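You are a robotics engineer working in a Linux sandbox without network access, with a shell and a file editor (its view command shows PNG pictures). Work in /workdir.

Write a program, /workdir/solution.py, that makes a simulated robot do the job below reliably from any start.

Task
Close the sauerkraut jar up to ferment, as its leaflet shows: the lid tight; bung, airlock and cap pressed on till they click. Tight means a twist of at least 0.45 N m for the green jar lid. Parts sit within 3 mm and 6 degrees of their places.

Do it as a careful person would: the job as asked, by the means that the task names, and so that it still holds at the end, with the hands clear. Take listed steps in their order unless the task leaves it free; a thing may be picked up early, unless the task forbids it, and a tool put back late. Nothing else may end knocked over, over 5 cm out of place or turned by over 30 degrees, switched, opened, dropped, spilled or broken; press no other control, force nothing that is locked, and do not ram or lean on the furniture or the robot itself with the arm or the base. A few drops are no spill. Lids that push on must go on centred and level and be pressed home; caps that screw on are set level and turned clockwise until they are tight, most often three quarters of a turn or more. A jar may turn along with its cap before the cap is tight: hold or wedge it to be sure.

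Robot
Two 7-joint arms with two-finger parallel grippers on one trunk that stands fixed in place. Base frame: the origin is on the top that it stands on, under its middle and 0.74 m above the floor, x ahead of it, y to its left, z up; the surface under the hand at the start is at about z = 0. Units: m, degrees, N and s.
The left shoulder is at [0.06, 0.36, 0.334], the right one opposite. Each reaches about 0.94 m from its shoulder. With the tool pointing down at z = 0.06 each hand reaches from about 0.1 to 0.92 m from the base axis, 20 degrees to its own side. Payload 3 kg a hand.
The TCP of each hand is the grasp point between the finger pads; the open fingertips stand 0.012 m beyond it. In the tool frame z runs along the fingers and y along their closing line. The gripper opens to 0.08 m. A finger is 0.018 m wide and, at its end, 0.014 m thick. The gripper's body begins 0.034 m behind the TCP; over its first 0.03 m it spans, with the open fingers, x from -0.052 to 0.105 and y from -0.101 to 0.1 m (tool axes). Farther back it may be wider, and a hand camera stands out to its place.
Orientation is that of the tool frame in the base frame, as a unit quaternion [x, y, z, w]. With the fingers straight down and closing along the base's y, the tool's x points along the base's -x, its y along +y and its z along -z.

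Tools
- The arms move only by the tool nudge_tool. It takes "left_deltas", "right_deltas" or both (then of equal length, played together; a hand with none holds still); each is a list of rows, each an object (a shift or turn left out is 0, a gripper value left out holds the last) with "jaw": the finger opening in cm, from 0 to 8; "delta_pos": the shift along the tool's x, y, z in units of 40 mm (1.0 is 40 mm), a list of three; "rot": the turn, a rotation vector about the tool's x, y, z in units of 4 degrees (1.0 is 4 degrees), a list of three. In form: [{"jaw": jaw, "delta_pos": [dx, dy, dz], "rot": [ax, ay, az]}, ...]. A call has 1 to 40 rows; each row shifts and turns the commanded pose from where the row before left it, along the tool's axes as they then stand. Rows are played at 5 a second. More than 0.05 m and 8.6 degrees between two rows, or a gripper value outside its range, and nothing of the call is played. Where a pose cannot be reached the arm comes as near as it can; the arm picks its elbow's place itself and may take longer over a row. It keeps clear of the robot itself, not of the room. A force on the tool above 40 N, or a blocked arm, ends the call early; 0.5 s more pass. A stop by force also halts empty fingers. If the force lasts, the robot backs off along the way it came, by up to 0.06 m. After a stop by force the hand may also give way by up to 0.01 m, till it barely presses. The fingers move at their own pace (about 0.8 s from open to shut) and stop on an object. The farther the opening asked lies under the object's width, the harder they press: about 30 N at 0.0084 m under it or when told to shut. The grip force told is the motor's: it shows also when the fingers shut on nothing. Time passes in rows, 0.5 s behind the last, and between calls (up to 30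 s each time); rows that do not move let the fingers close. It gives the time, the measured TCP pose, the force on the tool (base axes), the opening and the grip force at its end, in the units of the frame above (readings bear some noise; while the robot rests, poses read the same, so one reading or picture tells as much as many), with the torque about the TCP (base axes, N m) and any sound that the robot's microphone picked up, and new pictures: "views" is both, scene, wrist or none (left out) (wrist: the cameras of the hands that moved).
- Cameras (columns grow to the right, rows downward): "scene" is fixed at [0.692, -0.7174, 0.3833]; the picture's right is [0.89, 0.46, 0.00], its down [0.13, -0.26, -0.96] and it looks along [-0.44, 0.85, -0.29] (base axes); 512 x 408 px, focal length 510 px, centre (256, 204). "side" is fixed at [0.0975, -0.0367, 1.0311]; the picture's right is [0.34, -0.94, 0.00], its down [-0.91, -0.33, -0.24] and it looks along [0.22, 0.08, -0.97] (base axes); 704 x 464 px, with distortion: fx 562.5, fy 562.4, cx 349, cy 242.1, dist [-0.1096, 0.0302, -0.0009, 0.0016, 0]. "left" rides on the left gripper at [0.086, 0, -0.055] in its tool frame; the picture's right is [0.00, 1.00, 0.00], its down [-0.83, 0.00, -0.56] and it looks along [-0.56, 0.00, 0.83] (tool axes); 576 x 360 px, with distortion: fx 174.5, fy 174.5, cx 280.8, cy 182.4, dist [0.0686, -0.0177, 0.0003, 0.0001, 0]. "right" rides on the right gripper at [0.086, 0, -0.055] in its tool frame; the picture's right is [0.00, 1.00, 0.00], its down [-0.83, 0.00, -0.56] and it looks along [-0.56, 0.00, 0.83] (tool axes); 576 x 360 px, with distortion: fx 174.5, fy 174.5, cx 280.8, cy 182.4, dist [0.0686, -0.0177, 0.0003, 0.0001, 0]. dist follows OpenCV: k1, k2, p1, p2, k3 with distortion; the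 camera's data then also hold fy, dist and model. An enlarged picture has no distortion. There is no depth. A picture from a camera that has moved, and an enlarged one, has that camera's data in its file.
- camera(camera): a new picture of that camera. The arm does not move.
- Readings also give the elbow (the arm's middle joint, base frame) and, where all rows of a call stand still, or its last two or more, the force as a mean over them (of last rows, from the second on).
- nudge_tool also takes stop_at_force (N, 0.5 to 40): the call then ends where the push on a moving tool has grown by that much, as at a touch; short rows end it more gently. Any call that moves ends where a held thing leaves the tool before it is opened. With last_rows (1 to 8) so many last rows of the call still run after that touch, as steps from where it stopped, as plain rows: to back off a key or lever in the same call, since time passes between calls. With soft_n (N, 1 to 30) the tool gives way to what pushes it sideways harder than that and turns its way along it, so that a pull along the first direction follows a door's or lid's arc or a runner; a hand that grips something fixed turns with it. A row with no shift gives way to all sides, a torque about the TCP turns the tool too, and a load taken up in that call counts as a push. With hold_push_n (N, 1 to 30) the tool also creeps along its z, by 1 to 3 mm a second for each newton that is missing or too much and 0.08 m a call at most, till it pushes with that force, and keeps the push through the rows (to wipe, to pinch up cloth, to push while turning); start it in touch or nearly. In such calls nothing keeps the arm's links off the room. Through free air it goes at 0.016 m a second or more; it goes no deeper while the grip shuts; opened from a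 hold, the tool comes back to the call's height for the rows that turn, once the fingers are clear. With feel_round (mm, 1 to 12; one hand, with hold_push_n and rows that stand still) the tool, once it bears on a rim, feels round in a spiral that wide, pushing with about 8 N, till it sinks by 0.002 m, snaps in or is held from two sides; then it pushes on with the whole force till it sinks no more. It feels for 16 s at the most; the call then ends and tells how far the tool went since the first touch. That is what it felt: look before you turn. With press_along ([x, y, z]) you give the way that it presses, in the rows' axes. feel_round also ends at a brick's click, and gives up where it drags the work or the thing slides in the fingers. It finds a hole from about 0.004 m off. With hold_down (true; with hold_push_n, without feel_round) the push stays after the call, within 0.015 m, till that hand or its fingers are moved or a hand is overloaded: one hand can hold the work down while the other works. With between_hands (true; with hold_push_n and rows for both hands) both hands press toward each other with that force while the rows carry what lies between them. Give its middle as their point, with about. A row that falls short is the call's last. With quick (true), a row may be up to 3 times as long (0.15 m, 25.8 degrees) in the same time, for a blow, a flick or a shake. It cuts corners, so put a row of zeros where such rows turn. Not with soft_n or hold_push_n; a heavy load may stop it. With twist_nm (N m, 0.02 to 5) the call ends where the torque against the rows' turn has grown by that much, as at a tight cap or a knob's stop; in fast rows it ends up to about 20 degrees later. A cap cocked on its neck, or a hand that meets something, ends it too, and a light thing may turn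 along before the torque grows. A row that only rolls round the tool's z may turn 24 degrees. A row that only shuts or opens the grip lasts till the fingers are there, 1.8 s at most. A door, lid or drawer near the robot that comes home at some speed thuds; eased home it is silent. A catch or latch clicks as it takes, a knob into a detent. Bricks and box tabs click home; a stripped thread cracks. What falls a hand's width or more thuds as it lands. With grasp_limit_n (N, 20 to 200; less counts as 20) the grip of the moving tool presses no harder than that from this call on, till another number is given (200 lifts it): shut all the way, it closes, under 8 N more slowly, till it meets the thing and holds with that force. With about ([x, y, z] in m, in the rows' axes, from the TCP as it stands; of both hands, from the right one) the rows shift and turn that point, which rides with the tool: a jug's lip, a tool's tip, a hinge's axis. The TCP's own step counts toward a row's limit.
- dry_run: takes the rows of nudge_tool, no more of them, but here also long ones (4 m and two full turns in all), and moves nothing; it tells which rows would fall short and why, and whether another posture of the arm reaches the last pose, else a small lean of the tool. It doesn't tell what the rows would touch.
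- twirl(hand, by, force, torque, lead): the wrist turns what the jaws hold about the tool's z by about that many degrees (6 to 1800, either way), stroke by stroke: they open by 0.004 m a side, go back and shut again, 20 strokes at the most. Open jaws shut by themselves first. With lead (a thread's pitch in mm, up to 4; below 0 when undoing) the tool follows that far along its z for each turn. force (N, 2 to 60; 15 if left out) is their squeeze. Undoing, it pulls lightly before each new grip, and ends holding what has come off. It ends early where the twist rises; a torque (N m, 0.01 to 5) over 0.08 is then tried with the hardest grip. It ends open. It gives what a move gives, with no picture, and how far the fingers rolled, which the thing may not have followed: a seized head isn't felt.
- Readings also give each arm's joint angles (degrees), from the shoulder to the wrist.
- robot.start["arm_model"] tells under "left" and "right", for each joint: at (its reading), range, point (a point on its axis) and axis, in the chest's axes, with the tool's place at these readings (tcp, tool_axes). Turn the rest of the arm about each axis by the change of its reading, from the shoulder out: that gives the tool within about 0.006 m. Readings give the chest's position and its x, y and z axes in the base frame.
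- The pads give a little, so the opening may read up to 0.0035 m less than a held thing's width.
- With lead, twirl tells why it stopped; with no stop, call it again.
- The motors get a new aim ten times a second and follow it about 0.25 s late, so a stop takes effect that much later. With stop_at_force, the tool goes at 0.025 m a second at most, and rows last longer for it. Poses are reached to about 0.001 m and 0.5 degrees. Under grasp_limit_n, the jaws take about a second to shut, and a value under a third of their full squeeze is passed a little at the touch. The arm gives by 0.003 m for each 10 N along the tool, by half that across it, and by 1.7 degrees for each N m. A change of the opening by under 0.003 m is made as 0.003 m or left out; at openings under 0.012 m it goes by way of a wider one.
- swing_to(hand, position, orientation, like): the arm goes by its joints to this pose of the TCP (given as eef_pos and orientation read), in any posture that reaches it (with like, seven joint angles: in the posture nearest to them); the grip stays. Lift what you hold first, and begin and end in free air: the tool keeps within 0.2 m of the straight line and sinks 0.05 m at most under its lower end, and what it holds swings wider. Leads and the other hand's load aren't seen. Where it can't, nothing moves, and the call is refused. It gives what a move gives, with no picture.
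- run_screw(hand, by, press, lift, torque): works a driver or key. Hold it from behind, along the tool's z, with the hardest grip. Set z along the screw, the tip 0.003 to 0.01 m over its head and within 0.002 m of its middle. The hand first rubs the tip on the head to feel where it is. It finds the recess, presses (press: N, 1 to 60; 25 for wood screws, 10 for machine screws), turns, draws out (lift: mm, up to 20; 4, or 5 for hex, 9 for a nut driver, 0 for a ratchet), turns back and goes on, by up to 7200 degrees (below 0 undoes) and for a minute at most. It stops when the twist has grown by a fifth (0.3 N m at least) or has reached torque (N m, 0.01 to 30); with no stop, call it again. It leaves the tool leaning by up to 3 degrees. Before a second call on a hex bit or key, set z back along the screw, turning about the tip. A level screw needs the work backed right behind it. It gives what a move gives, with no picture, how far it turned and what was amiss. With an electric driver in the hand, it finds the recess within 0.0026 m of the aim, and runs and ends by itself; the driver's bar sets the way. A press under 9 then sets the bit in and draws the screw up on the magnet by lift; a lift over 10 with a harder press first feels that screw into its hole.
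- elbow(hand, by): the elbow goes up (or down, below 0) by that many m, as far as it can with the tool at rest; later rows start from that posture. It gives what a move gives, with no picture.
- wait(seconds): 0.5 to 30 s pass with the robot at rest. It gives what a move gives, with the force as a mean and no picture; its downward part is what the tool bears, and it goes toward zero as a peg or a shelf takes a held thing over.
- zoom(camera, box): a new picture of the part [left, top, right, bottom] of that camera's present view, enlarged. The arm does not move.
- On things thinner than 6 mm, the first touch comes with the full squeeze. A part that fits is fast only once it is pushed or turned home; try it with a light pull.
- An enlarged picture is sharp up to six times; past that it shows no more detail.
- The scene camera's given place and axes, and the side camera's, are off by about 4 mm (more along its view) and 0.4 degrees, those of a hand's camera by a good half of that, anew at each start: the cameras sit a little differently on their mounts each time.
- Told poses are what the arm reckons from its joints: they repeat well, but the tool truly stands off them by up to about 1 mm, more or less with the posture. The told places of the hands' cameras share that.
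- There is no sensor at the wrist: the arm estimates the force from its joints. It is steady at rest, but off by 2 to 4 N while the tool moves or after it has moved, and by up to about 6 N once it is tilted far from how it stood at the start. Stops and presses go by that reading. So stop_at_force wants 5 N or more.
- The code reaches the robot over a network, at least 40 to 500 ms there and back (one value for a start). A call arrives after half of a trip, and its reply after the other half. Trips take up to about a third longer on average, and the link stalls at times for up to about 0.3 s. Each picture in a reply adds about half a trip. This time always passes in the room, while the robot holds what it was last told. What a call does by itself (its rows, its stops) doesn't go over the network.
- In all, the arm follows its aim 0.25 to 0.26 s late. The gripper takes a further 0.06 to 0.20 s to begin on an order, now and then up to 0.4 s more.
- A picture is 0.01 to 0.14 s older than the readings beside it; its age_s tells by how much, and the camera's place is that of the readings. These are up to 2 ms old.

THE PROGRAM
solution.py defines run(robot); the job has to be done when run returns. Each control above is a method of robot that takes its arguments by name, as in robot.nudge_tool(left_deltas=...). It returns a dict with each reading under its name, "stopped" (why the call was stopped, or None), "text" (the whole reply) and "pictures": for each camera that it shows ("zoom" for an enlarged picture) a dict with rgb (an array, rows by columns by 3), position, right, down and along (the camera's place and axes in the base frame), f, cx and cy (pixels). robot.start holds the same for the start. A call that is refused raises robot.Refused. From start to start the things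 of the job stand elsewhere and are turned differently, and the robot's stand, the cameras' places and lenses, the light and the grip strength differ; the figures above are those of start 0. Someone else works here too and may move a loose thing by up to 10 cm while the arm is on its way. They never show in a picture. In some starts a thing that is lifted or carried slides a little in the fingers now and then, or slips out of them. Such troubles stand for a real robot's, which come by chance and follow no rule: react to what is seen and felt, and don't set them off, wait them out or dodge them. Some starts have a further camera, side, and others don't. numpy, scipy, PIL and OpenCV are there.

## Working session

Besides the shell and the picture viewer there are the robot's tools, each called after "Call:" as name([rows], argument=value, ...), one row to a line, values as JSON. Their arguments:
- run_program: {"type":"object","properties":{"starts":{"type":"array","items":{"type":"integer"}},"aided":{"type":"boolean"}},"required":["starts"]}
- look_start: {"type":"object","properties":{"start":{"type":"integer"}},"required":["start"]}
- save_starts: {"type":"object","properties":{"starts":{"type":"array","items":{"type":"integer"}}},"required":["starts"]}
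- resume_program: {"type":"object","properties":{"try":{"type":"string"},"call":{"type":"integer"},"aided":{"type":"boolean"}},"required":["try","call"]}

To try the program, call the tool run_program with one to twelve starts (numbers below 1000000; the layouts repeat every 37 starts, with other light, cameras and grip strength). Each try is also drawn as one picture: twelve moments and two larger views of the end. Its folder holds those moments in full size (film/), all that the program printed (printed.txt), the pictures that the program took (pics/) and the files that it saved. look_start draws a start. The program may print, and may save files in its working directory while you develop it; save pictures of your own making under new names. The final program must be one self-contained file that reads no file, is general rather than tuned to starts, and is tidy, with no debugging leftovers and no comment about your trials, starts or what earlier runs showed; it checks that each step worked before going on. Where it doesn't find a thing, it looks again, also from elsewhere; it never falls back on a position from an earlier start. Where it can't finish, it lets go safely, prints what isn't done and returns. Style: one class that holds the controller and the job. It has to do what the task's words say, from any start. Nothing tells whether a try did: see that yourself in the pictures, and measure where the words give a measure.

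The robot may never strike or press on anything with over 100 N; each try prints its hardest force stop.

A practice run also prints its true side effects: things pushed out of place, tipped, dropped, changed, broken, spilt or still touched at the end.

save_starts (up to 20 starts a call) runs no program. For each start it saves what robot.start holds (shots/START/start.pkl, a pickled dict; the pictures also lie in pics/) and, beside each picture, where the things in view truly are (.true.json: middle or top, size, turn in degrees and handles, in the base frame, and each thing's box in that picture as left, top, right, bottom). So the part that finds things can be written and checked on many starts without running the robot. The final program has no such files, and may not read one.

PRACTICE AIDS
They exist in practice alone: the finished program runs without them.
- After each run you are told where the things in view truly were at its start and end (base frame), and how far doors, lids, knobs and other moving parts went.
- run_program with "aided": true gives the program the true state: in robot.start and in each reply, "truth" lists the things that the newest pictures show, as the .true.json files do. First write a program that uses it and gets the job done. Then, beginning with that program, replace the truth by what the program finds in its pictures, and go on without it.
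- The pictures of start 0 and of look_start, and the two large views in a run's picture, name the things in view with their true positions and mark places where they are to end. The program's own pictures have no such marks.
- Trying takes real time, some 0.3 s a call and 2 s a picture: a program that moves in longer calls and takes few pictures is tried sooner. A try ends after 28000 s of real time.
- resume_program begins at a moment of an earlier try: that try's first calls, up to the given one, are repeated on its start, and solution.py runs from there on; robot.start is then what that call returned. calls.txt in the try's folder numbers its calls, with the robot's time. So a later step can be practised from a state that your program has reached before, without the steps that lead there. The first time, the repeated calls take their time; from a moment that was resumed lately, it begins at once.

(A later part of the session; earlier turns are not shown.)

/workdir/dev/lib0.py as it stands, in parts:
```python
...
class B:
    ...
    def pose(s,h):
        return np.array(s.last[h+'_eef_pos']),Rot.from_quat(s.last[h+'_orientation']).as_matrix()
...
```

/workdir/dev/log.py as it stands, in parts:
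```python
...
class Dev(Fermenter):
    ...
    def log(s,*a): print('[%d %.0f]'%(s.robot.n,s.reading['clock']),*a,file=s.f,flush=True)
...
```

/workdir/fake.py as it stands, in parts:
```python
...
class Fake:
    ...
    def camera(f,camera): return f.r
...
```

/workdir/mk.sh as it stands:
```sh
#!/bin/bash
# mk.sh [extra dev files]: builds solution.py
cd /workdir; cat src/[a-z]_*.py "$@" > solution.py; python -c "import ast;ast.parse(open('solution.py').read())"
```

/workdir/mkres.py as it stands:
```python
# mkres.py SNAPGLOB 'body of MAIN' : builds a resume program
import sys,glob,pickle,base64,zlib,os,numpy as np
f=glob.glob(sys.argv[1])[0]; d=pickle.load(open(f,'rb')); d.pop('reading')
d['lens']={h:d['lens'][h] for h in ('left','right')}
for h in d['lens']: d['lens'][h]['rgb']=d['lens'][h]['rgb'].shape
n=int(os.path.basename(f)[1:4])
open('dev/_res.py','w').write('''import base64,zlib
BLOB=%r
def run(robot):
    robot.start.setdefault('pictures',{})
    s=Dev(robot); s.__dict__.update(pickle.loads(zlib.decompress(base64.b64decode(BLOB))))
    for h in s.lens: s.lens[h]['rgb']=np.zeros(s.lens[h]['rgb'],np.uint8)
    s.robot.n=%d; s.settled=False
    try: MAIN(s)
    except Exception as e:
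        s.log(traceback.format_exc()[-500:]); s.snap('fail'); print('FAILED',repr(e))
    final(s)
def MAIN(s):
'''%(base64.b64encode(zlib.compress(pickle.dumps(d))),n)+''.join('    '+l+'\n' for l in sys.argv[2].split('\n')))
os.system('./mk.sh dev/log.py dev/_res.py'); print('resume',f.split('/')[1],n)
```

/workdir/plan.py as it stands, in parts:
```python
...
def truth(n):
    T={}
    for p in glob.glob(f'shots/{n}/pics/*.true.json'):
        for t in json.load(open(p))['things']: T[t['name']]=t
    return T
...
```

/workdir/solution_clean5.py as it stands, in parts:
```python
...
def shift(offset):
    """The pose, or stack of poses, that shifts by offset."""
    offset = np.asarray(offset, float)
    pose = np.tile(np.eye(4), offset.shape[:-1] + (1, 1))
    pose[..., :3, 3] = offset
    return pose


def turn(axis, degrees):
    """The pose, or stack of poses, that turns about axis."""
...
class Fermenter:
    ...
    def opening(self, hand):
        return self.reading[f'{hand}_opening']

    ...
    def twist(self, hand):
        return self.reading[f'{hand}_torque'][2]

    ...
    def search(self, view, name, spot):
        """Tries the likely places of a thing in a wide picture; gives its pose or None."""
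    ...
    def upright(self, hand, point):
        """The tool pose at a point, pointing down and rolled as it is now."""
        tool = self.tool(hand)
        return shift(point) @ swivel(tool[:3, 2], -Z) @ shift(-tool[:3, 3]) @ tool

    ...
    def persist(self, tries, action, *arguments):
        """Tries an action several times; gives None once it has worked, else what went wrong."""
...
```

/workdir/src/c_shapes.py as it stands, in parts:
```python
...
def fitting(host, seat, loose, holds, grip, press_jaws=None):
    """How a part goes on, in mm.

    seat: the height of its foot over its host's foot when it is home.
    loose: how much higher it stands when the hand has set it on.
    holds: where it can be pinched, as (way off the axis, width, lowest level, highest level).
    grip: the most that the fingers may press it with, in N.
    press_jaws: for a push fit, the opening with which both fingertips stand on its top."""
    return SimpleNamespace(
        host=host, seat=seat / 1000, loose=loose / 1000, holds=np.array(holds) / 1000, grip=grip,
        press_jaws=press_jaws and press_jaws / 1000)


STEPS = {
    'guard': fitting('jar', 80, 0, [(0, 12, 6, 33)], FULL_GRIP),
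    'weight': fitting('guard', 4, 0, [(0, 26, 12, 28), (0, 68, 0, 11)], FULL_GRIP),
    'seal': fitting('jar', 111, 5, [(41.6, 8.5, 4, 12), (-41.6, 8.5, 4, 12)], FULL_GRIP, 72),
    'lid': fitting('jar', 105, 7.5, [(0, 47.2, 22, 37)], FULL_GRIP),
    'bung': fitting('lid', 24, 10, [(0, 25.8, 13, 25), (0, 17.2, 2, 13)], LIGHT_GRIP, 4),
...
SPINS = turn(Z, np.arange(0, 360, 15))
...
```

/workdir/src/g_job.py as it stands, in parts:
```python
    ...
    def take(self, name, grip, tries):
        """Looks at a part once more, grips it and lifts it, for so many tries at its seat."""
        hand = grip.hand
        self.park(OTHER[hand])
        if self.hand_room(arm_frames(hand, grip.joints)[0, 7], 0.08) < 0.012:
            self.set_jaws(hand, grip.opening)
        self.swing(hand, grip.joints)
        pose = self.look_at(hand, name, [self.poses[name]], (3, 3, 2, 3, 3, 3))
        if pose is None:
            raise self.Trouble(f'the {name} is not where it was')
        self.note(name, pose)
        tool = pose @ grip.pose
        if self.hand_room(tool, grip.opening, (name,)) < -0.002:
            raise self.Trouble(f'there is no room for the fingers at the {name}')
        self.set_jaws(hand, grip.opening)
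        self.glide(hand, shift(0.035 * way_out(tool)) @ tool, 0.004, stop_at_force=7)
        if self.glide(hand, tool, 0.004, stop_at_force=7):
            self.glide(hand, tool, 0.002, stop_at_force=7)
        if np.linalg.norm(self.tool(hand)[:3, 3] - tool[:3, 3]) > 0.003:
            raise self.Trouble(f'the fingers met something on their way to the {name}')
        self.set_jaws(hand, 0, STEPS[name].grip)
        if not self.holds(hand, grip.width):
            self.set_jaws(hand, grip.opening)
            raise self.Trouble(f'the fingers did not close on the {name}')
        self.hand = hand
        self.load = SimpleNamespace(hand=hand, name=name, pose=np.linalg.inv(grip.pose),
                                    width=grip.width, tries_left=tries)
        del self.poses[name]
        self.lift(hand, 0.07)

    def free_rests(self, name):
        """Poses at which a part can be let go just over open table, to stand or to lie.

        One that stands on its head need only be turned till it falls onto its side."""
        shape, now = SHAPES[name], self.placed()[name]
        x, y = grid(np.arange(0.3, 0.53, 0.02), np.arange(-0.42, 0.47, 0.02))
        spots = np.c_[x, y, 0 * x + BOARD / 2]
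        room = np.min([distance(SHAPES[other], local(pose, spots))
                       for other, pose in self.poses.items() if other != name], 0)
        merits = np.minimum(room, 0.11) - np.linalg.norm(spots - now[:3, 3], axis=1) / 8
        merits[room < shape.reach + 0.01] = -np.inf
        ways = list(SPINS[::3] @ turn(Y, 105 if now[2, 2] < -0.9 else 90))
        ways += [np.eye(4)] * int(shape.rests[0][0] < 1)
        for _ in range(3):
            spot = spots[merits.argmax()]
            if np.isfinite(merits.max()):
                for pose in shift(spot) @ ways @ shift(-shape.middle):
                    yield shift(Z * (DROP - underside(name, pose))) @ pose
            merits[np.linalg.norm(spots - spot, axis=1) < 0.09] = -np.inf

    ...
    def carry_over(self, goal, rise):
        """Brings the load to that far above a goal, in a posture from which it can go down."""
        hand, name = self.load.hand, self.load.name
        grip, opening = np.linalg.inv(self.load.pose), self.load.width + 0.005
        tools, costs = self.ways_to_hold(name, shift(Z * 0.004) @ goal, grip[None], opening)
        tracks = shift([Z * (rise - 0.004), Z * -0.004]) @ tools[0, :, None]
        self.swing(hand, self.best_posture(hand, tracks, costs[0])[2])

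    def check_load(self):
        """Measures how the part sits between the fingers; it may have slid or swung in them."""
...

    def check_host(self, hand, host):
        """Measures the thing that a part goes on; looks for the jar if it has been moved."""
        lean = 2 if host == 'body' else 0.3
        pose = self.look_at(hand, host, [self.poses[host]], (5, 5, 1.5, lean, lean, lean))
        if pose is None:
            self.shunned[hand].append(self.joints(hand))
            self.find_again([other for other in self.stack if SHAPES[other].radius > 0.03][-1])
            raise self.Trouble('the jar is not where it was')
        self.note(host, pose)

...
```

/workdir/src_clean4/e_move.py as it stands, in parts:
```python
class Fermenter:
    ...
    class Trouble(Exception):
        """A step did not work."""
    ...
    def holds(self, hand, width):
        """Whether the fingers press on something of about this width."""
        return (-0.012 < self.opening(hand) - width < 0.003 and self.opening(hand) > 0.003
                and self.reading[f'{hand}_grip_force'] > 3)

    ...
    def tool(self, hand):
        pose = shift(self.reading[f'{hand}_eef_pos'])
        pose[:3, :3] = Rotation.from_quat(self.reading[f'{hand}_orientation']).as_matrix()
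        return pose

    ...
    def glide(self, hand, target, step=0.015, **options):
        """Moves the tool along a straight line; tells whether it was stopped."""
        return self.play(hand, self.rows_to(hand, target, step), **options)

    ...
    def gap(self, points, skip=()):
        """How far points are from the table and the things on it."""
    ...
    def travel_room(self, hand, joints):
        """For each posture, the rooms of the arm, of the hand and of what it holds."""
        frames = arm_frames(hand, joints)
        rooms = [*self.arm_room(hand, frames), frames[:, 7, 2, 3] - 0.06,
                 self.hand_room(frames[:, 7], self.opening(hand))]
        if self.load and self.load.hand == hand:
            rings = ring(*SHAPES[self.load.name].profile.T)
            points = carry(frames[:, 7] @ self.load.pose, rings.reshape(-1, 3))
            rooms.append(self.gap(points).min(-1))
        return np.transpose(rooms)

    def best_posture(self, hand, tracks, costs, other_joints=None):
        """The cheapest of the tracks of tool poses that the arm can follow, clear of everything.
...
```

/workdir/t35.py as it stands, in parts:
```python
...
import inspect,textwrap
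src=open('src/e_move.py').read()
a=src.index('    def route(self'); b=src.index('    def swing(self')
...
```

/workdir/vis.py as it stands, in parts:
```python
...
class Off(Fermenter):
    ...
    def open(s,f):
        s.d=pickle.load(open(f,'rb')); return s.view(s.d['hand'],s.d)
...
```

View /workdir/m.png

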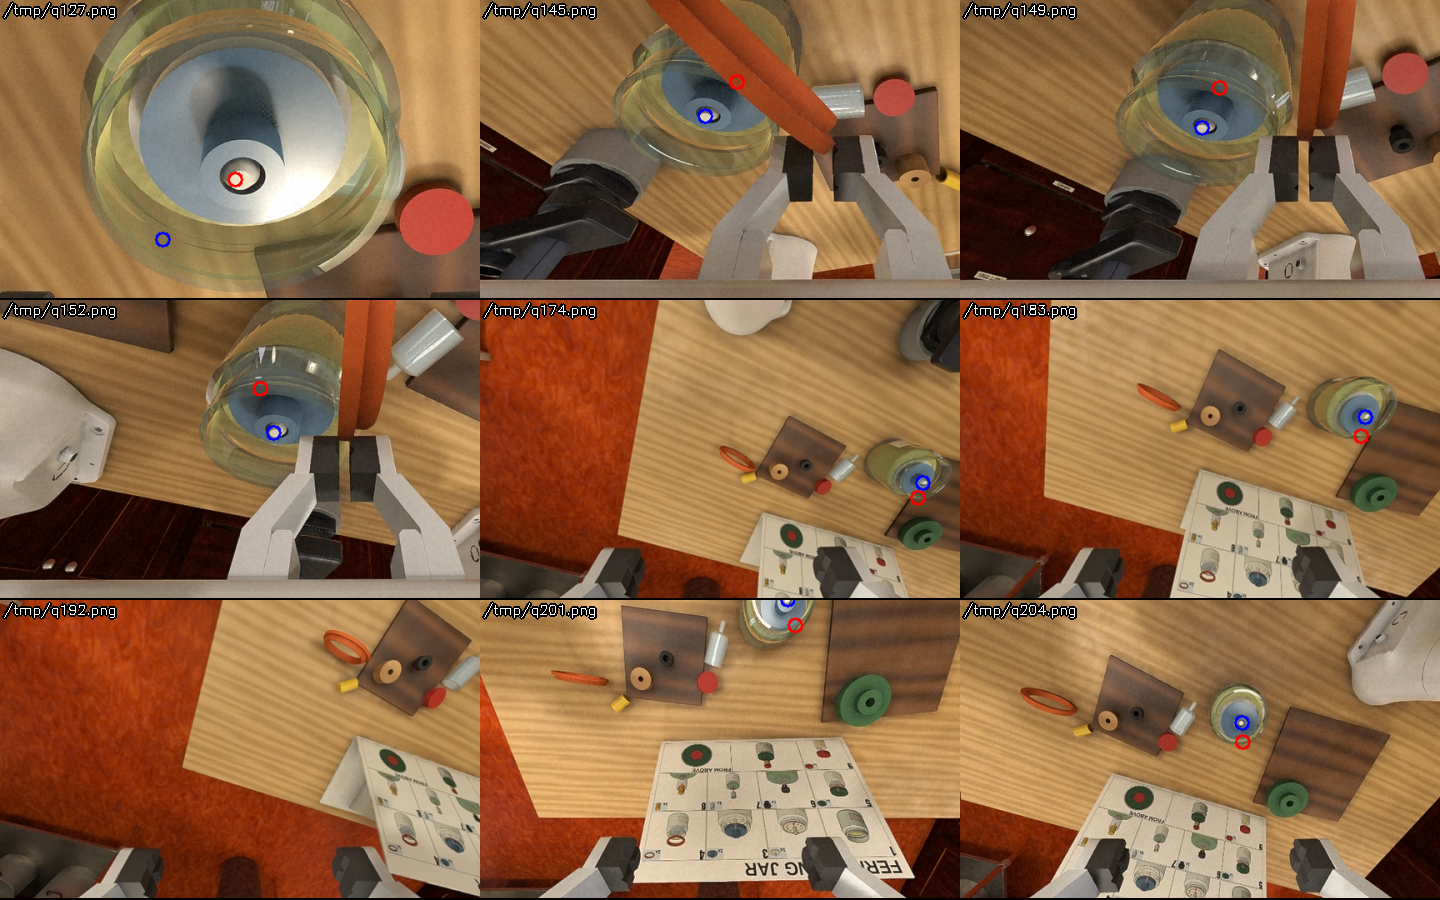

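```bash
cd /workdir && echo "full logged runs:" $(grep -l "=== add cap" runs/*/log.txt | wc -l) " seal takes:" $(grep -h "take seal \(left\|right\)" runs/*/log.txt | wc -l); grep -h -o "the [a-z]* has slipped\|the [a-z]* does not sit right in the fingers" runs/*/log.txt | sort | uniq -c; for f in $(grep -l "seal has slipped\|seal does not sit right in" runs/*/log.txt); do echo "## $f"; grep -B5 -A3 "TROUBLE.*\(seal has slipped\|seal does not sit right in\)" $f | cut -c1-200; done | head -120
```

```text
full logged runs: 116  seal takes: 161
      5 the bell has slipped
      1 the body does not sit right in the fingers
      2 the body has slipped
      3 the bung does not sit right in the fingers
      4 the bung has slipped
      1 the cap has slipped
      5 the lid has slipped
      1 the seal has slipped
      8 the weight does not sit right in the fingers
      5 the weight has slipped
## runs/071_start7/log.txt
[104 154] now guard [ 0 -1 97] t0 weight [-1 -1 98] t0
[104 154] === add seal
[107 159] v39 inspect seal OK sup 0.88 fill 0.49 at [432.2 356.   11.7] tilt 9.1 err [-0.8 -0.  -0.3] 9 0.3s
[107 159] take seal left tcp [26.6 32.  16. ] tilt 0 open 0.0205 [  0.1   1.9  -5.4 160.4  16.2  24.9  16. ]
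[110 164] v40 take seal OK sup 0.95 fill 0.39 at [431.7 356.1  11.7] tilt 9.4 err [-1.3  0.1 -0.3] 9 0.1s
[115 174] * TROUBLE Trouble('the seal has slipped out of the fingers') 
[118 179] === add seal
[121 182] v41 inspect seal OK sup 0.95 fill 0.41 at [430.4 355.5  11.9] tilt 9.4 err [-0.6  0.5 -0.1] 9 0.3s
[121 182] take seal left tcp [ -7.1 -41.   16. ] tilt 0 open 0.0205 [  5.6   2.3   0.6 158.   18.   26.  -20. ]
```

```bash
cd /workdir && python - <<'E'
import glob,re,collections
import numpy as np
for f in sorted(glob.glob('runs/*/log.txt')):
    n=int(f.split('/')[1].split('_')[0])
    if n<85: continue
    step=None; out=[]; done=False
    for l in open(f):
        m=re.search(r'=== add (\w+)',l)
        if m: step=m.group(1)
        if '!! GUARD' in l and step not in('guard','weight',None): out.append((step,l.strip()))
    if out: print(f,out)
print('in-hand moves')
for f in sorted(glob.glob('runs/*/log.txt')):
    step=None
    for l in open(f):
        m=re.search(r'=== add (\w+)',l)
        if m: step=m.group(1)
        m=re.search(r'in hand moved \[(.*?)\] \[(.*?)\]',l)
        if m:
            v=np.array(m.group(1).split(),float)
            if np.linalg.norm(v)>3.5 and int(f.split('/')[1].split('_')[0])>40: print(f,step,l.strip())
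E
```

```text
runs/088_start103/log.txt [('lid', '[255 338] !! GUARD [-2.  0.]')]
runs/088_start104/log.txt [('lid', '[212 387] !! GUARD [ 1. -2.]'), ('lid', '[373 625] !! GUARD [-1. -2.]')]
runs/088_start107/log.txt [('lid', '[233 365] !! GUARD [ 2. -1.]'), ('lid', '[332 476] !! GUARD [ 0. -2.]')]
runs/088_start15/log.txt [('lid', '[260 389] !! GUARD [-2.  0.]'), ('lid', '[311 445] !! GUARD [-4. -3.]'), ('lid', '[333 472] !! GUARD [-6. -2.]'), ('lid', '[381 537] !! GUARD [-6.  0.]')]
runs/088_start24/log.txt [('lid', '[220 359] !! GUARD [-2. -2.]'), ('lid', '[316 479] !! GUARD [-2.  0.]')]
runs/088_start26/log.txt [('lid', '[187 275] !! GUARD [-4. -1.]'), ('lid', '[271 380] !! GUARD [-6. -3.]'), ('lid', '[274 384] !! GUARD [-6. -1.]'), ('lid', '[366 490] !! GUARD [-6.  1.]'), ('lid', '[421 553] !! GUARD [-5.  3.]')]
runs/088_start42/log.txt [('lid', '[394 503] !! GUARD [2. 0.]')]
runs/088_start56/log.txt [('lid', '[188 266] !! GUARD [-1.  2.]'), ('lid', '[194 277] !! GUARD [1. 1.]'), ('lid', '[329 413] !! GUARD [3. 1.]'), ('lid', '[423 512] !! GUARD [ 3. -1.]')]
runs/093_start134/log.txt [('lid', '[234 410] !! GUARD [ 1. -2.]')]
runs/093_start26/log.txt [('lid', '[227 326] !! GUARD [ 2. -1.]')]
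runs/094_start42/log.txt [('lid', '[279 377] !! GUARD [3. 0.]'), ('lid', '[328 430] !! GUARD [ 2. -2.]'), ('lid', '[342 446] !! GUARD [ 0. -2.]')]
runs/102_start12/log.txt [('lid', '[164 204] !! GUARD [1. 0.]')]
in-hand moves
runs/046_start3/log.txt bell [344 454]   in hand moved [3.6 0.6 1. ] [0.2 0.  0. ]
runs/056_start13/log.txt bung [297 427]   in hand moved [ 2.1  0.1 -3.8] [ -1.5 -12.4   1.5]
runs/063_start5/log.txt bell [398 742]   in hand moved [4.2 0.1 1.9] [-0.1 -0.9  0.2]
runs/063_start5/log.txt cap [424 790]   in hand moved [ 5.8  0.  -5.4] [-0.2 -2.3  0.2]
runs/063_start5/log.txt cap [431 802]   in hand moved [-5.1  0.3  4.7] [ 0.1  2.8 -0.1]
runs/063_start8/log.txt lid [169 275]   in hand moved [0.3 0.2 3.6] [-0.1 -0.5  0. ]
runs/067_start8/log.txt guard [58 91]   in hand moved [-2.1  0.   4.3] [0.1 0.2 0. ]
runs/067_start8/log.txt bung [267 434]   in hand moved [0.8 0.7 3.6] [-0.1 -4.1  0.1]
runs/071_start16/log.txt weight [96 163]   in hand moved [-0.4  0.1  5.4] [ 0.1  1.1 -0. ]
runs/072_start14/log.txt guard [53 68]   in hand moved [-5.9 -0.3  4.4] [0.  0.1 0. ]
runs/072_start20/log.txt body [273 359]   in hand moved [-3.2  0.2  2. ] [ 0.   2.4 -0. ]
runs/072_start23/log.txt weight [94 149]   in hand moved [ 2.2  0.6 -4.2] [ 0.4 -3.3 -0.4]
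runs/072_start7/log.txt body [318 537]   in hand moved [0.1 0.  4.8] [ 0.   7.7 -0.1]
runs/073_start27/log.txt bell [326 437]   in hand moved [2.4 0.4 3.1] [ 0.7 -0.7 -0.4]
runs/075_start8/log.txt guard [66 106]   in hand moved [ 0.  -0.  10.1] [0.3 0.1 0. ]
runs/079_start38/log.txt lid [162 222]   in hand moved [ 0.1 -0.6  3.9] [ 0.2 -0.5  0. ]
runs/079_start41/log.txt lid [171 256]   in hand moved [0.2 0.5 6.6] [-0.1 -0.2  0. ]
runs/079_start47/log.txt guard [52 68]   in hand moved [0.5 0.5 3.6] [-0.1  2.   0. ]
runs/079_start51/log.txt lid [163 261]   in hand moved [0.  0.2 7. ] [-0.1  0.2 -0. ]
runs/082_start107/log.txt seal [133 214]   in hand moved [-0.5 -0.2  5.2] [-3.1  0.1  0. ]
runs/088_start18/log.txt lid [177 247]   in hand moved [ 0.8  0.1 10.7] [-0.3 -1.  -0. ]
runs/093_start134/log.txt weight [80 143]   in hand moved [-1.3  0.6  6.5] [ 0.3 -2.5  0. ]
runs/094_start129/log.txt bung [324 429]   in hand moved [-0.9 -0.1  3.8] [-0.1 -0.1 -0. ]
runs/102_start12/log.txt body [357 430]   in hand moved [-1.8  0.1  9.7] [ 0.1 -9.7  0.2]
runs/102_start64/log.txt guard [63 94]   in hand moved [ 0.  -0.3  4.3] [0.2 0.1 0. ]
runs/106_start47/log.txt lid [159 206]   in hand moved [-0.4  0.2  8.1] [ 0.   0.1 -0. ]
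runs/134_start140/log.txt lid [164 232]   in hand moved [-1.  -0.5  4. ] [ 0.1 -0.4  0. ]
```

```bash
cd /workdir && rm -rf src_clean5 && cp -r src src_clean5 && python - <<'E'
def sub(p,a,b):
    s=open(p).read(); assert s.count(a)==1,(p,a,s.count(a)); open(p,'w').write(s.replace(a,b))
g='src/g_job.py'
sub(g,"""                                    width=grip.width, tries_left=tries)
""","""                                    width=grip.width, tries_left=tries, sag=STEPS[name].sag)
""")
sub(g,'''        One that stands on its head need only be turned till it falls onto its side."""
''','''        One that stands on its head need only be turned till it falls onto its side, and the seal
        till it falls flat."""
''')
sub(g,"""        ways = list(SPINS[::3] @ turn(Y, 105 if now[2, 2] < -0.9 else 90))
""","""        ways = list(SPINS[::3] @ turn(Y, 70 if name == 'seal' else 105 if now[2, 2] < -0.9 else 90))
""")
sub(g,'''        """Brings the load to that far above a goal, in a posture from which it can go down."""
        hand, name = self.load.hand, self.load.name
''','''        """Brings the load to that far above a goal, in a posture from which it can go down.

        One that may swing down in the fingers travels higher, and is looked at before it sinks."""
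        hand, name, sag = self.load.hand, self.load.name, self.load.sag
''')
sub(g,"""        tracks = shift([Z * (rise - 0.004), Z * -0.004]) @ tools[0, :, None]
        self.swing(hand, self.best_posture(hand, tracks, costs[0])[2])
""","""        tracks = shift([Z * (rise + sag - 0.004), Z * -0.004]) @ tools[0, :, None]
        self.swing(hand, self.best_posture(hand, tracks, costs[0])[2])
        if sag:
            self.check_load()
            self.glide(hand, shift(Z * -sag) @ self.tool(hand), 0.005, stop_at_force=7)
""")
sub(g,"""        if pose is None:
            raise self.Trouble(f'the {name} does not sit right in the fingers')
""","""        if pose is None:
            if self.load.sag:
                self.note_hanging()
            raise self.Trouble(f'the {name} does not sit right in the fingers')
""")
sub(g,"""    def check_host(self, hand, host):
""","""    def note_hanging(self):
        \"\"\"Takes the load to have swung down about the fingertips, so that it is laid down next.\"\"\"
        tips, swing = Z * 0.012, 90 * np.sign(self.load.pose[1, 3])
        self.load.pose = shift(tips) @ turn(X, swing) @ shift(-tips) @ self.load.pose
        self.load.sag = self.load.tries_left = 0

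    def check_host(self, hand, host):
""")
sub('src/e_move.py',"            rooms.append(self.gap(points).min(-1))\n","            rooms.append(np.minimum(self.gap(points), self.gap(points - self.load.sag * Z)).min(-1))\n")
c='src/c_shapes.py'
sub(c,'''    press_jaws: for a push fit, the opening with which both fingertips stand on its top."""
''','''    press_jaws: for a push fit, the opening with which both fingertips stand on its top.
    A part that is held off its axis can swing down in the fingers, and then hangs lower by sag."""
''')
sub(c,"        press_jaws=press_jaws and press_jaws / 1000)","        press_jaws=press_jaws and press_jaws / 1000, sag=2 * holds[0][0] / 1000)")
E
awk 'length>100' src/*.py; grep -h "MOVED jar" runs/*/log.txt | head; ls runs/134_start142/s*.pkl; grep -n "def way_out" -A8 src/*.py
P=runs/136_start209/pics; ls $P/*zoom.png | sed 's/.*\///; s/_zoom.png//' | tr '\n' ' '
```

```text
[152 225] !! MOVED jar [0.409, -0.016, 0.059] 0 -> [0.408, -0.012, 0.059] 0
[167 337] !! MOVED jar [0.334, 0.029, 0.059] 0 -> [0.328, 0.035, 0.059] 0
[174 361] !! MOVED jar [0.328, 0.035, 0.059] 0 -> [0.327, 0.029, 0.059] 0
[177 369] !! MOVED jar [0.327, 0.029, 0.059] 0 -> [0.321, 0.033, 0.059] 0
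[178 371] !! MOVED jar [0.321, 0.033, 0.059] 0 -> [0.311, 0.032, 0.059] 0
[188 390] !! MOVED jar [0.311, 0.031, 0.059] 0 -> [0.307, 0.038, 0.059] 0
[209 303] !! MOVED jar [0.29, 0.013, 0.059] 0 -> [0.287, 0.017, 0.059] 0
[265 397] !! MOVED jar [0.287, 0.017, 0.059] 0 -> [0.287, 0.017, 0.129] 0
[266 399] !! MOVED jar [0.287, 0.017, 0.129] 0 -> [0.292, 0.011, 0.108] 0
[270 401] !! MOVED jar [0.292, 0.012, 0.108] 0 -> [0.304, -0.022, 0.289] 3
runs/134_start142/s030_add_guard.pkl
runs/134_start142/s035_take_guard.pkl
runs/134_start142/s058_add_weight.pkl
runs/134_start142/s061_take_weight.pkl
runs/134_start142/s097_add_seal.pkl
runs/134_start142/s100_take_seal.pkl
runs/134_start142/s140_add_lid.pkl
runs/134_start142/s143_take_lid.pkl
runs/134_start142/s311_add_bung.pkl
runs/134_start142/s317_take_bung.pkl
runs/134_start142/s327_add_bung.pkl
runs/134_start142/s337_take_bung.pkl
runs/134_start142/s375_add_body.pkl
runs/134_start142/s386_take_body.pkl
runs/134_start142/s422_add_bell.pkl
runs/134_start142/s428_take_bell.pkl
runs/134_start142/s439_add_bell.pkl
runs/134_start142/s442_take_bell.pkl
runs/134_start142/s478_add_cap.pkl
runs/134_start142/s481_take_cap.pkl
src/b_arm.py:111:def way_out(tools):
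src/b_arm.py-112-    """The way nearest to straight up in which open fingers slide off what lies between them."""
src/b_arm.py-113-    across = tools[..., :3, 1]
src/b_arm.py-114-    return unit(Z - across * across[..., 2:] * (np.abs(across[..., 2:]) < 0.8))
src/b_arm.py-115-
src/b_arm.py-116-
src/b_arm.py-117-def hand_spheres(opening):
src/b_arm.py-118-    finger = FINGER + [0, opening / 2, 0, 0]
src/b_arm.py-119-    return np.vstack([finger, finger * [1, -1, 1, 1], PALM])
006 007 008 009 010 011 012 013 015 016 017 018 019 020 022 023 031 032 033 034 035 036 037 044 048 058 059 070 071 075 080 091 092 103 104 118 119 123 126 136 137 147 148 170 174 186 187 227 228 289 290 328 329 336 339 348 349 358 359 384 393 407 411 416 428 439 440 455 458 468 469 478 479 483 488 501 502 512 513 
```

```bash
cd /workdir && cat > twist.sh <<'E'
#!/bin/bash
# twist.sh RUN_startN delta : grips the seal too shallow once, to test the recovery
cd /workdir; python mkres.py "runs/$1/s*_add_seal.pkl" "orig=s.take
def take(name,grip,tries):
    s.take=orig; nominal=grip.pose; grip.pose=shift(Z*$2)@nominal
    orig(name,grip,tries)
    if s.load: s.load.pose=np.linalg.inv(nominal)
s.take=take
print(s.persist(12,s.add,'seal'),s.troubles)"
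E
chmod +x twist.sh; ./twist.sh 134_start142 0.0055
```

```text
resume 134_start142 97
```

Call:
resume_program(try="134_start142", call=97, aided=true)

```text
start 142: the program ran to its end; ended at 243 s after 47 calls; force stops 0; side effects: none; picture: runs/141_start142/film.png
truly, at the start (base frame, m): sauerkraut jar middle [0.286, 0.112, 0.059], turned -82.0 degrees; cabbage guard middle [0.238, 0.432, 0.027], turned -64.0 degrees; stoneware weight middle [0.27, 0.324, 0.024], turned -81.0 degrees; jar seal middle [0.362, 0.462, 0.015], turned -97.0 degrees; airlock bell middle [0.402, -0.211, 0.01], turned -147.0 degrees; green jar lid middle [0.397, 0.302, 0.028], turned 7.0 degrees; rubber bung middle [0.32, -0.1, 0.022], turned -121.0 degrees; airlock body middle [0.309, 0.041, 0.018], turned -114.0 degrees; airlock cap middle [0.361, -0.024, 0.013], turned 134.0 degrees; fermenting jar leaflet middle [0.578, 0.079, 0.133], turned -89.0 degrees; jar parts board middle [0.306, 0.344, 0.005], turned -84.0 degrees; airlock board middle [0.32, -0.109, 0.017], turned -96.0 degrees
truly, at the end (base frame, m): sauerkraut jar middle [0.286, 0.112, 0.059], turned -82.0 degrees; cabbage guard middle [0.287, 0.111, 0.097], turned -101.0 degrees; stoneware weight middle [0.287, 0.112, 0.098], turned -78.0 degrees; jar seal middle [0.286, 0.112, 0.117], turned -81.0 degrees; airlock bell middle [0.402, -0.211, 0.01], turned -147.0 degrees; green jar lid middle [0.397, 0.302, 0.028], turned 7.0 degrees; rubber bung middle [0.32, -0.1, 0.022], turned -121.0 degrees; airlock body middle [0.309, 0.041, 0.018], turned -114.0 degrees; airlock cap middle [0.361, -0.024, 0.013], turned 134.0 degrees; airlock board middle [0.32, -0.109, 0.017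], turned -96.0 degrees; jar parts board middle [0.306, 0.344, 0.005], turned -84.0 degrees; fermenting jar leaflet middle [0.578, 0.079, 0.133], turned -89.0 degrees
None []
```

```bash
cd /workdir && ./lg 141 220
```

```text
/workdir/runs/141_start142
[97 165] === add seal
[100 169] v0 inspect seal OK sup 0.95 fill 0.53 at [362.6 460.6  15.8] tilt 0.1 err [ 0.6 -1.4  0.8] 0 0.3s
[100 169] take seal left tcp [41.3  4.6 21.5] tilt 0 open 0.0205 [ -34.8   -2.1   23.8  167.     3.5   15.  -152. ]
[103 174] v1 take seal OK sup 0.97 fill 0.53 at [362.6 461.7  15.6] tilt 0.1 err [ 0.6 -0.3  0.6] 0 0.1s
[107 184]   shut 0.0079 30.7
[108 186] held 0.0079 31.8
[112 192] v2 check_load seal OK sup 0.92 fill 0.41 at [286.  110.1 231.6] tilt 0.5 err [-1.  -0.9  0.6] 0 0.3s
[112 192]   in hand moved [-1.   0.2  5.1] [ 0.1 -0.4 -0. ]
[115 199] v3 check_load seal OK sup 0.93 fill 0.41 at [285.6 110.  149.1] tilt 0.5 err [-0.4 -1.   1.1] 0 0.3s
[115 199]   in hand moved [-0.   0.  -0.3] [ 0.1 -0.1  0. ]
[116 199] v4 check_host jar OK sup 0.77 fill -0.68 at [285.9 110.8  60.3] tilt 0.3 err [-0.1 -1.2  1.3] 0 0.1s
[119 206]     left {'stop_at_force': 6} stopped in row 6  F F [-0.1  1.1 -2. ] T [-0.14, 0.0, -0.05] at [322.   90.4 137.9]
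[119 206] * let go [0.3 4.8 0.3]
[125 214] v5 check_host jar OK sup 0.77 fill -0.71 at [286.2 110.8  60.2] tilt 0.2 err [ 0.2 -1.2  1.2] 0 0.1s
[126 214] v6 seen_on_seat seal OK sup 0.95 fill 0.53 at [286.6 111.4 123.5] tilt 0.8 err [-0.4 -0.6  1.5] 1 0.1s
[126 214] * off seat seal True [0.5 5.3 0.9]
[136 232] * press [-0.4  1.5 26.2] -0.4
[143 242] now guard [ 1 -1 97] t0 weight [ 1  0 98] t0 seal [  0   0 117] t0
[144 242] FINAL guard [ 1 -1 97] t0 weight [ 1  0 98] t0 seal [  0   0 117] t0 lid [111 190  28] t0 bung [  34 -212   22] t0 body [ 23 -71  18] t90 bell [ 116 -323   10] t89 cap [  75 -136   13] t19
```

```bash
cd /workdir && ./twist.sh 134_start142 0.0065
```

```text
resume 134_start142 97
```

Call:
resume_program(try="134_start142", call=97, aided=true)

```text
start 142: the program ran to its end; ended at 305 s after 82 calls; force stops 0; side effects: none; picture: runs/142_start142/film.png
truly, at the start (base frame, m): sauerkraut jar middle [0.286, 0.112, 0.059], turned -82.0 degrees; cabbage guard middle [0.238, 0.432, 0.027], turned -64.0 degrees; stoneware weight middle [0.27, 0.324, 0.024], turned -81.0 degrees; jar seal middle [0.362, 0.462, 0.015], turned -97.0 degrees; airlock bell middle [0.402, -0.211, 0.01], turned -147.0 degrees; green jar lid middle [0.397, 0.302, 0.028], turned 7.0 degrees; rubber bung middle [0.32, -0.1, 0.022], turned -121.0 degrees; airlock body middle [0.309, 0.041, 0.018], turned -114.0 degrees; airlock cap middle [0.361, -0.024, 0.013], turned 134.0 degrees; fermenting jar leaflet middle [0.578, 0.079, 0.133], turned -89.0 degrees; jar parts board middle [0.306, 0.344, 0.005], turned -84.0 degrees; airlock board middle [0.32, -0.109, 0.017], turned -96.0 degrees
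truly, at the end (base frame, m): sauerkraut jar middle [0.286, 0.112, 0.059], turned -82.0 degrees; cabbage guard middle [0.287, 0.111, 0.097], turned -101.0 degrees; stoneware weight middle [0.287, 0.112, 0.098], turned -78.0 degrees; jar seal middle [0.287, 0.112, 0.117], turned 56.0 degrees; airlock bell middle [0.402, -0.211, 0.01], turned -147.0 degrees; green jar lid middle [0.397, 0.302, 0.028], turned 7.0 degrees; rubber bung middle [0.32, -0.1, 0.022], turned -121.0 degrees; airlock body middle [0.309, 0.041, 0.018], turned -114.0 degrees; airlock cap middle [0.361, -0.024, 0.013], turned 134.0 degrees; airlock board middle [0.32, -0.109, 0.017], turned -96.0 degrees; jar parts board middle [0.306, 0.344, 0.005], turned -84.0 degrees; fermenting jar leaflet middle [0.578, 0.079, 0.133], turned -89.0 degrees
None ['the seal has slipped out of the fingers', 'the seal has slipped out of the fingers']
```

```bash
cd /workdir && ./lg 142 220; ./twist.sh 134_start142 0.0072
```

```text
/workdir/runs/142_start142
[97 165] === add seal
[100 169] v0 inspect seal OK sup 0.95 fill 0.50 at [363.1 460.7  15.9] tilt 0.1 err [ 1.1 -1.3  0.9] 0 0.3s
[100 169] take seal left tcp [22.1 35.2 22.5] tilt 0 open 0.0205 [  13.     0.8  -29.4  163.2    1.6   16.2 -104. ]
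[103 175] v1 take seal OK sup 0.95 fill 0.46 at [362.9 461.   15.8] tilt 0.0 err [ 0.9 -1.   0.8] 0 0.1s
[107 184]   shut 0.0068 31.3
[108 186] * TROUBLE Trouble('the seal has slipped out of the fingers') 
[110 190] === add seal
[113 194] v2 inspect seal OK sup 0.95 fill 0.56 at [371.7 459.7  15.9] tilt 0.1 err [ 0.7 -1.3  0.9] 0 0.3s
[113 194] take seal left tcp [18.8 37.1 16. ] tilt 0 open 0.0205 [-19.1   1.7   2.3 161.7   0.3  16.6 -98. ]
[116 199] v3 take seal OK sup 0.95 fill 0.36 at [371.8 460.5  15.9] tilt 0.0 err [ 0.8 -0.5  0.9] 0 0.1s
[120 208]   shut 0.0081 30.8
[121 210] held 0.0079 31.3
[122 212] * TROUBLE Trouble('the seal has slipped out of the fingers') 
[123 212] !! MOVED seal [0.457, 0.094, 0.022] 25 -> [0.443, 0.092, 0.011] 7
[124 216] === add seal
[127 219] v4 inspect seal NO sup 0.30 fill -0.85 at [372.7 178.5   9.5] tilt 7.0 err [-70.3  86.5  -1.5] 7 0.2s
[135 232] v7 inspect seal OK sup 0.87 fill 0.30 at [444.1  90.8  12.1] tilt 7.5 err [ 1.1 -1.2  1.1] 7 0.2s
[135 232] take seal left tcp [-40.3 -10.2  16. ] tilt 0 open 0.0205 [ 45.6  12.7 -14.2 148.1  -5.2  13.5  10. ]
[138 237] v8 take seal OK sup 0.92 fill 0.27 at [444.   91.5  12.3] tilt 7.4 err [ 1.  -0.5  1.3] 7 0.1s
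[142 246]   shut 0.0083 30.9
[143 248] held 0.0083 31.3
[146 252] v9 check_load seal OK sup 0.90 fill -0.11 at [286.2 110.5 236.7] tilt 0.4 err [ 0.2 -1.5  0.7] 0 0.3s
[146 252]   in hand moved [-0.6  0.6  0.3] [-0.1 -0.2 -0. ]
[149 259] v10 check_load seal OK sup 0.87 fill -0.08 at [286.1 110.2 153.1] tilt 0.4 err [ 0.1 -1.8  1.1] 0 0.3s
[149 259]   in hand moved [-0.3 -0.3 -0.3] [ 0.  -0.1  0. ]
[150 259] v11 check_host jar OK sup 0.73 fill -0.72 at [286.4 110.4  60.3] tilt 0.3 err [ 0.4 -1.6  1.3] 0 0.1s
[153 266]     left {'stop_at_force': 6} stopped in row 6  F F [ 1.2 -0.6 -2. ] T [0.09, -0.01, -0.15] at [328.  116.  132.7]
[153 266] * let go [0.5 4.7 0.3]
[159 275] v12 check_host jar OK sup 0.80 fill -0.79 at [286.6 110.5  59.9] tilt 0.3 err [ 0.6 -1.5  0.9] 0 0.1s
[160 275] v13 seen_on_seat seal OK sup 0.95 fill 0.30 at [286.8 111.  123.1] tilt 0.5 err [-0.2 -1.   1.1] 1 0.1s
[160 275] * off seat seal True [0.3 5.1 0.5]
[171 294] * press [-3.  -0.1 26.8] -0.1
[178 304] now guard [ 1 -1 97] t0 weight [ 1  0 98] t0 seal [  1   0 117] t0
[179 304] FINAL guard [ 1 -1 97] t0 weight [ 1  0 98] t0 seal [  1   0 117] t0 lid [111 190  28] t0 bung [  34 -212   22] t0 body [ 23 -71  18] t90 bell [ 116 -323   10] t89 cap [  75 -136   13] t19
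resume 134_start142 97
```

Call:
resume_program(try="134_start142", call=97, aided=true)

```text
start 142: the program ran to its end; ended at 268 s after 61 calls; force stops 0; side effects: none; picture: runs/143_start142/film.png
truly, at the start (base frame, m): sauerkraut jar middle [0.286, 0.112, 0.059], turned -82.0 degrees; cabbage guard middle [0.238, 0.432, 0.027], turned -64.0 degrees; stoneware weight middle [0.27, 0.324, 0.024], turned -81.0 degrees; jar seal middle [0.362, 0.462, 0.015], turned -97.0 degrees; airlock bell middle [0.402, -0.211, 0.01], turned -147.0 degrees; green jar lid middle [0.397, 0.302, 0.028], turned 7.0 degrees; rubber bung middle [0.32, -0.1, 0.022], turned -121.0 degrees; airlock body middle [0.309, 0.041, 0.018], turned -114.0 degrees; airlock cap middle [0.361, -0.024, 0.013], turned 134.0 degrees; fermenting jar leaflet middle [0.578, 0.079, 0.133], turned -89.0 degrees; jar parts board middle [0.306, 0.344, 0.005], turned -84.0 degrees; airlock board middle [0.32, -0.109, 0.017], turned -96.0 degrees
truly, at the end (base frame, m): sauerkraut jar middle [0.286, 0.112, 0.059], turned -82.0 degrees; cabbage guard middle [0.287, 0.111, 0.097], turned -101.0 degrees; stoneware weight middle [0.287, 0.112, 0.098], turned -78.0 degrees; jar seal middle [0.287, 0.112, 0.117], turned -144.0 degrees; airlock bell middle [0.402, -0.211, 0.01], turned -147.0 degrees; green jar lid middle [0.397, 0.302, 0.028], turned 7.0 degrees; rubber bung middle [0.32, -0.1, 0.022], turned -121.0 degrees; airlock body middle [0.309, 0.041, 0.018], turned -114.0 degrees; airlock cap middle [0.361, -0.024, 0.013], turned 134.0 degrees; airlock board middle [0.32, -0.109, 0.017], turned -96.0 degrees; jar parts board middle [0.306, 0.344, 0.005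], turned -84.0 degrees; fermenting jar leaflet middle [0.578, 0.079, 0.133], turned -89.0 degrees
None ['the seal has slipped out of the fingers']
```

```bash
cd /workdir && ./lg 143 220
```

```text
/workdir/runs/143_start142
[97 165] === add seal
[100 169] v0 inspect seal OK sup 0.95 fill 0.50 at [363.1 460.7  15.9] tilt 0.1 err [ 1.1 -1.3  0.9] 0 0.2s
[100 169] take seal left tcp [22.1 35.2 23.2] tilt 0 open 0.0205 [  13.     0.8  -29.4  163.2    1.6   16.2 -104. ]
[103 174] v1 take seal OK sup 0.95 fill 0.46 at [363.  461.1  15.8] tilt 0.1 err [ 1.  -0.9  0.8] 0 0.1s
[107 184]   shut 0.0068 31.2
[108 185] * TROUBLE Trouble('the seal has slipped out of the fingers') 
[111 190] === add seal
[114 194] v2 inspect seal OK sup 0.95 fill 0.52 at [364.1 459.7  15.7] tilt 0.2 err [ 0.1 -1.3  0.7] 0 0.3s
[114 194] take seal left tcp [ 9.  40.6 16. ] tilt 0 open 0.0205 [ -7.9   1.  -10.7 162.8   1.   16.3 -86. ]
[117 200] v3 take seal OK sup 0.95 fill 0.33 at [364.9 460.1  15.9] tilt 0.2 err [ 0.9 -0.9  0.9] 0 0.1s
[121 210]   shut 0.0079 31.5
[122 212] held 0.0079 31.3
[125 215] v4 check_load seal OK sup 0.91 fill 0.18 at [286.3 110.8 236.6] tilt 0.5 err [-0.7 -1.2  0.6] 0 0.3s
[125 215]   in hand moved [-0.2  0.6  0.3] [-0.5 -0.2  0. ]
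[128 222] v5 check_load seal OK sup 0.90 fill 0.10 at [286.4 110.7 153.5] tilt 0.6 err [-0.6 -1.3  0.5] 1 0.3s
[128 222]   in hand moved [-0.4 -0.2  0.5] [-0.1  0.  -0. ]
[129 222] v6 check_host jar OK sup 0.78 fill -0.71 at [286.3 111.   60.1] tilt 0.3 err [ 0.3 -1.   1.1] 0 0.1s
[132 230]     left {'stop_at_force': 6} stopped in row 7  F F [ 2.   0.7 -2.9] T [-0.12, 0.07, -0.03] at [325.9  97.2 131.2]
[132 230] * let go [0.6 2.8 0.2]
[138 238] v7 check_host jar OK sup 0.80 fill -0.74 at [286.3 110.9  60.2] tilt 0.3 err [ 0.3 -1.1  1.2] 0 0.1s
[139 238] v8 seen_on_seat seal OK sup 0.96 fill 0.45 at [287.2 111.1 121.7] tilt 0.6 err [ 0.2 -0.9  0.7] 1 0.1s
[139 238] * off seat seal True [0.7 3.5 0.6]
[150 257] * press [-0.7 -0.4 27. ] -0.6
[157 267] now guard [ 1 -1 97] t0 weight [ 1  0 98] t0 seal [  1   0 117] t0
[158 267] FINAL guard [ 1 -1 97] t0 weight [ 1  0 98] t0 seal [  1   0 117] t0 lid [111 190  28] t0 bung [  34 -212   22] t0 body [ 23 -71  18] t90 bell [ 116 -323   10] t89 cap [  75 -136   13] t19
```

```bash
cd /workdir && cat > twist.sh <<'E'
#!/bin/bash
# twist.sh RUN_startN delta roll : grips the seal badly once, to test the recovery
cd /workdir; python mkres.py "runs/$1/s*_add_seal.pkl" "orig=s.take
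def take(name,grip,tries):
    s.take=orig; nominal=grip.pose; sign=np.sign(np.linalg.inv(nominal)[1,3])
    grip.pose=shift(Z*$2)@nominal@shift(Z*.012)@turn(X,-sign*$3)@shift(Z*-.012)
    orig(name,grip,tries)
    if s.load:
        s.load.pose=np.linalg.inv(nominal); h=grip.hand
        s.glide(h,s.upright(h,s.tool(h)[:3,3]+0.02*Z)); s.robot.camera(camera=h); s.log('now',s.opening(h),s.robot.truth['jar seal']['tilt'])
s.take=take
print(s.persist(12,s.add,'seal'),s.troubles)"
E
./twist.sh 134_start142 0.003 35
```

```text
resume 134_start142 97
```

Call:
resume_program(try="134_start142", call=97, aided=true)

```text
start 142: the program ran to its end; ended at 266 s after 59 calls; force stops 0; side effects: none; picture: runs/144_start142/film.png
truly, at the start (base frame, m): sauerkraut jar middle [0.286, 0.112, 0.059], turned -82.0 degrees; cabbage guard middle [0.238, 0.432, 0.027], turned -64.0 degrees; stoneware weight middle [0.27, 0.324, 0.024], turned -81.0 degrees; jar seal middle [0.362, 0.462, 0.015], turned -97.0 degrees; airlock bell middle [0.402, -0.211, 0.01], turned -147.0 degrees; green jar lid middle [0.397, 0.302, 0.028], turned 7.0 degrees; rubber bung middle [0.32, -0.1, 0.022], turned -121.0 degrees; airlock body middle [0.309, 0.041, 0.018], turned -114.0 degrees; airlock cap middle [0.361, -0.024, 0.013], turned 134.0 degrees; fermenting jar leaflet middle [0.578, 0.079, 0.133], turned -89.0 degrees; jar parts board middle [0.306, 0.344, 0.005], turned -84.0 degrees; airlock board middle [0.32, -0.109, 0.017], turned -96.0 degrees
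truly, at the end (base frame, m): sauerkraut jar middle [0.286, 0.112, 0.059], turned -82.0 degrees; cabbage guard middle [0.287, 0.111, 0.097], turned -101.0 degrees; stoneware weight middle [0.287, 0.112, 0.098], turned -78.0 degrees; jar seal middle [0.287, 0.111, 0.117], turned -110.0 degrees; airlock bell middle [0.402, -0.211, 0.01], turned -147.0 degrees; green jar lid middle [0.397, 0.302, 0.028], turned 7.0 degrees; rubber bung middle [0.32, -0.1, 0.022], turned -121.0 degrees; airlock body middle [0.309, 0.041, 0.018], turned -114.0 degrees; airlock cap middle [0.361, -0.024, 0.013], turned 134.0 degrees; airlock board middle [0.32, -0.109, 0.017], turned -96.0 degrees; jar parts board middle [0.306, 0.344, 0.005], turned -84.0 degrees; fermenting jar leaflet middle [0.578, 0.079, 0.133], turned -89.0 degrees
None ['the fingers met something on their way to the seal']
```

```bash
cd /workdir && ./lg 144 220
```

```text
/workdir/runs/144_start142
[97 165] === add seal
[100 169] v0 inspect seal OK sup 0.95 fill 0.50 at [363.1 460.7  15.9] tilt 0.1 err [ 1.1 -1.3  0.9] 0 0.3s
[100 169] take seal left tcp [25.8 41.  16.8] tilt 0 open 0.0205 [  13.     0.8  -29.4  163.2    1.6   16.2 -104. ]
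[103 175] v1 take seal OK sup 0.95 fill 0.46 at [362.9 461.   15.8] tilt 0.0 err [ 0.9 -1.   0.8] 0 0.1s
[106 184]     left {'stop_at_force': 7} stopped in row 9  F F [ 3.3  0.  -0.5] T [0.0, 0.35, -0.05] at [413.3 465.7  29.3]
[107 185]     left {'stop_at_force': 7} stopped in row 2  F F [ 3.2 -1.4 -0.9] T [0.08, 0.32, -0.09] at [413.6 465.4  29.1]
[107 185] * TROUBLE Trouble('the fingers met something on their way to the seal') 
[109 189] === add seal
[112 193] v2 inspect seal OK sup 0.96 fill 0.30 at [363.2 460.5  15.8] tilt 0.1 err [ 1.2 -1.5  0.8] 0 0.3s
[112 193] take seal left tcp [41.1 -6.4 16. ] tilt 0 open 0.0205 [  -9.7   -3.2   -1.5  168.8   -0.1   14.4 -164. ]
[115 198] v3 take seal OK sup 0.95 fill 0.40 at [362.2 461.4  15.9] tilt 0.1 err [ 0.2 -0.6  0.9] 0 0.1s
[119 207]   shut 0.0076 31.2
[120 209] held 0.0076 31.0
[123 213] v4 check_load seal OK sup 0.88 fill 0.36 at [285.6 110.6 237.7] tilt 0.9 err [-0.4 -0.4  0.7] 1 0.3s
[123 213]   in hand moved [-0.   0.3  0.1] [-0.3 -0.6 -0. ]
[126 220] v5 check_load seal OK sup 0.87 fill 0.36 at [285.3 109.9 153.9] tilt 0.9 err [-0.7 -0.1  0.9] 1 0.3s
[126 220]   in hand moved [-0.8  0.2 -0.4] [-0.1  0.1 -0. ]
[127 220] v6 check_host jar OK sup 0.81 fill -0.69 at [285.4 111.5  60.2] tilt 0.2 err [-0.6 -0.5  1.2] 0 0.1s
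[130 228]     left {'stop_at_force': 6} stopped in row 7  F F [ 0.2  1.2 -0.7] T [-0.14, -0.12, -0.07] at [296.2  71.2 131.3]
[130 228] * let go [0.7 3.9 0.3]
[136 236] v7 check_host jar OK sup 0.77 fill -0.64 at [285.8 111.1  60.1] tilt 0.2 err [-0.2 -0.9  1.1] 0 0.1s
[137 236] v8 seen_on_seat seal OK sup 0.92 fill 0.47 at [286.6 110.7 121.7] tilt 0.2 err [-0.4 -0.3  0.7] 0 0.1s
[137 236] * off seat seal True [0.7 3.6 0.4]
[148 255] * press [-1.5  0.3 26.8] -0.3
[155 265] now guard [ 1 -1 97] t0 weight [ 1  0 98] t0 seal [  1  -1 117] t0
[156 265] FINAL guard [ 1 -1 97] t0 weight [ 1  0 98] t0 seal [  1  -1 117] t0 lid [111 190  28] t0 bung [  34 -212   22] t0 body [ 23 -71  18] t90 bell [ 116 -323   10] t89 cap [  75 -136   13] t19
```

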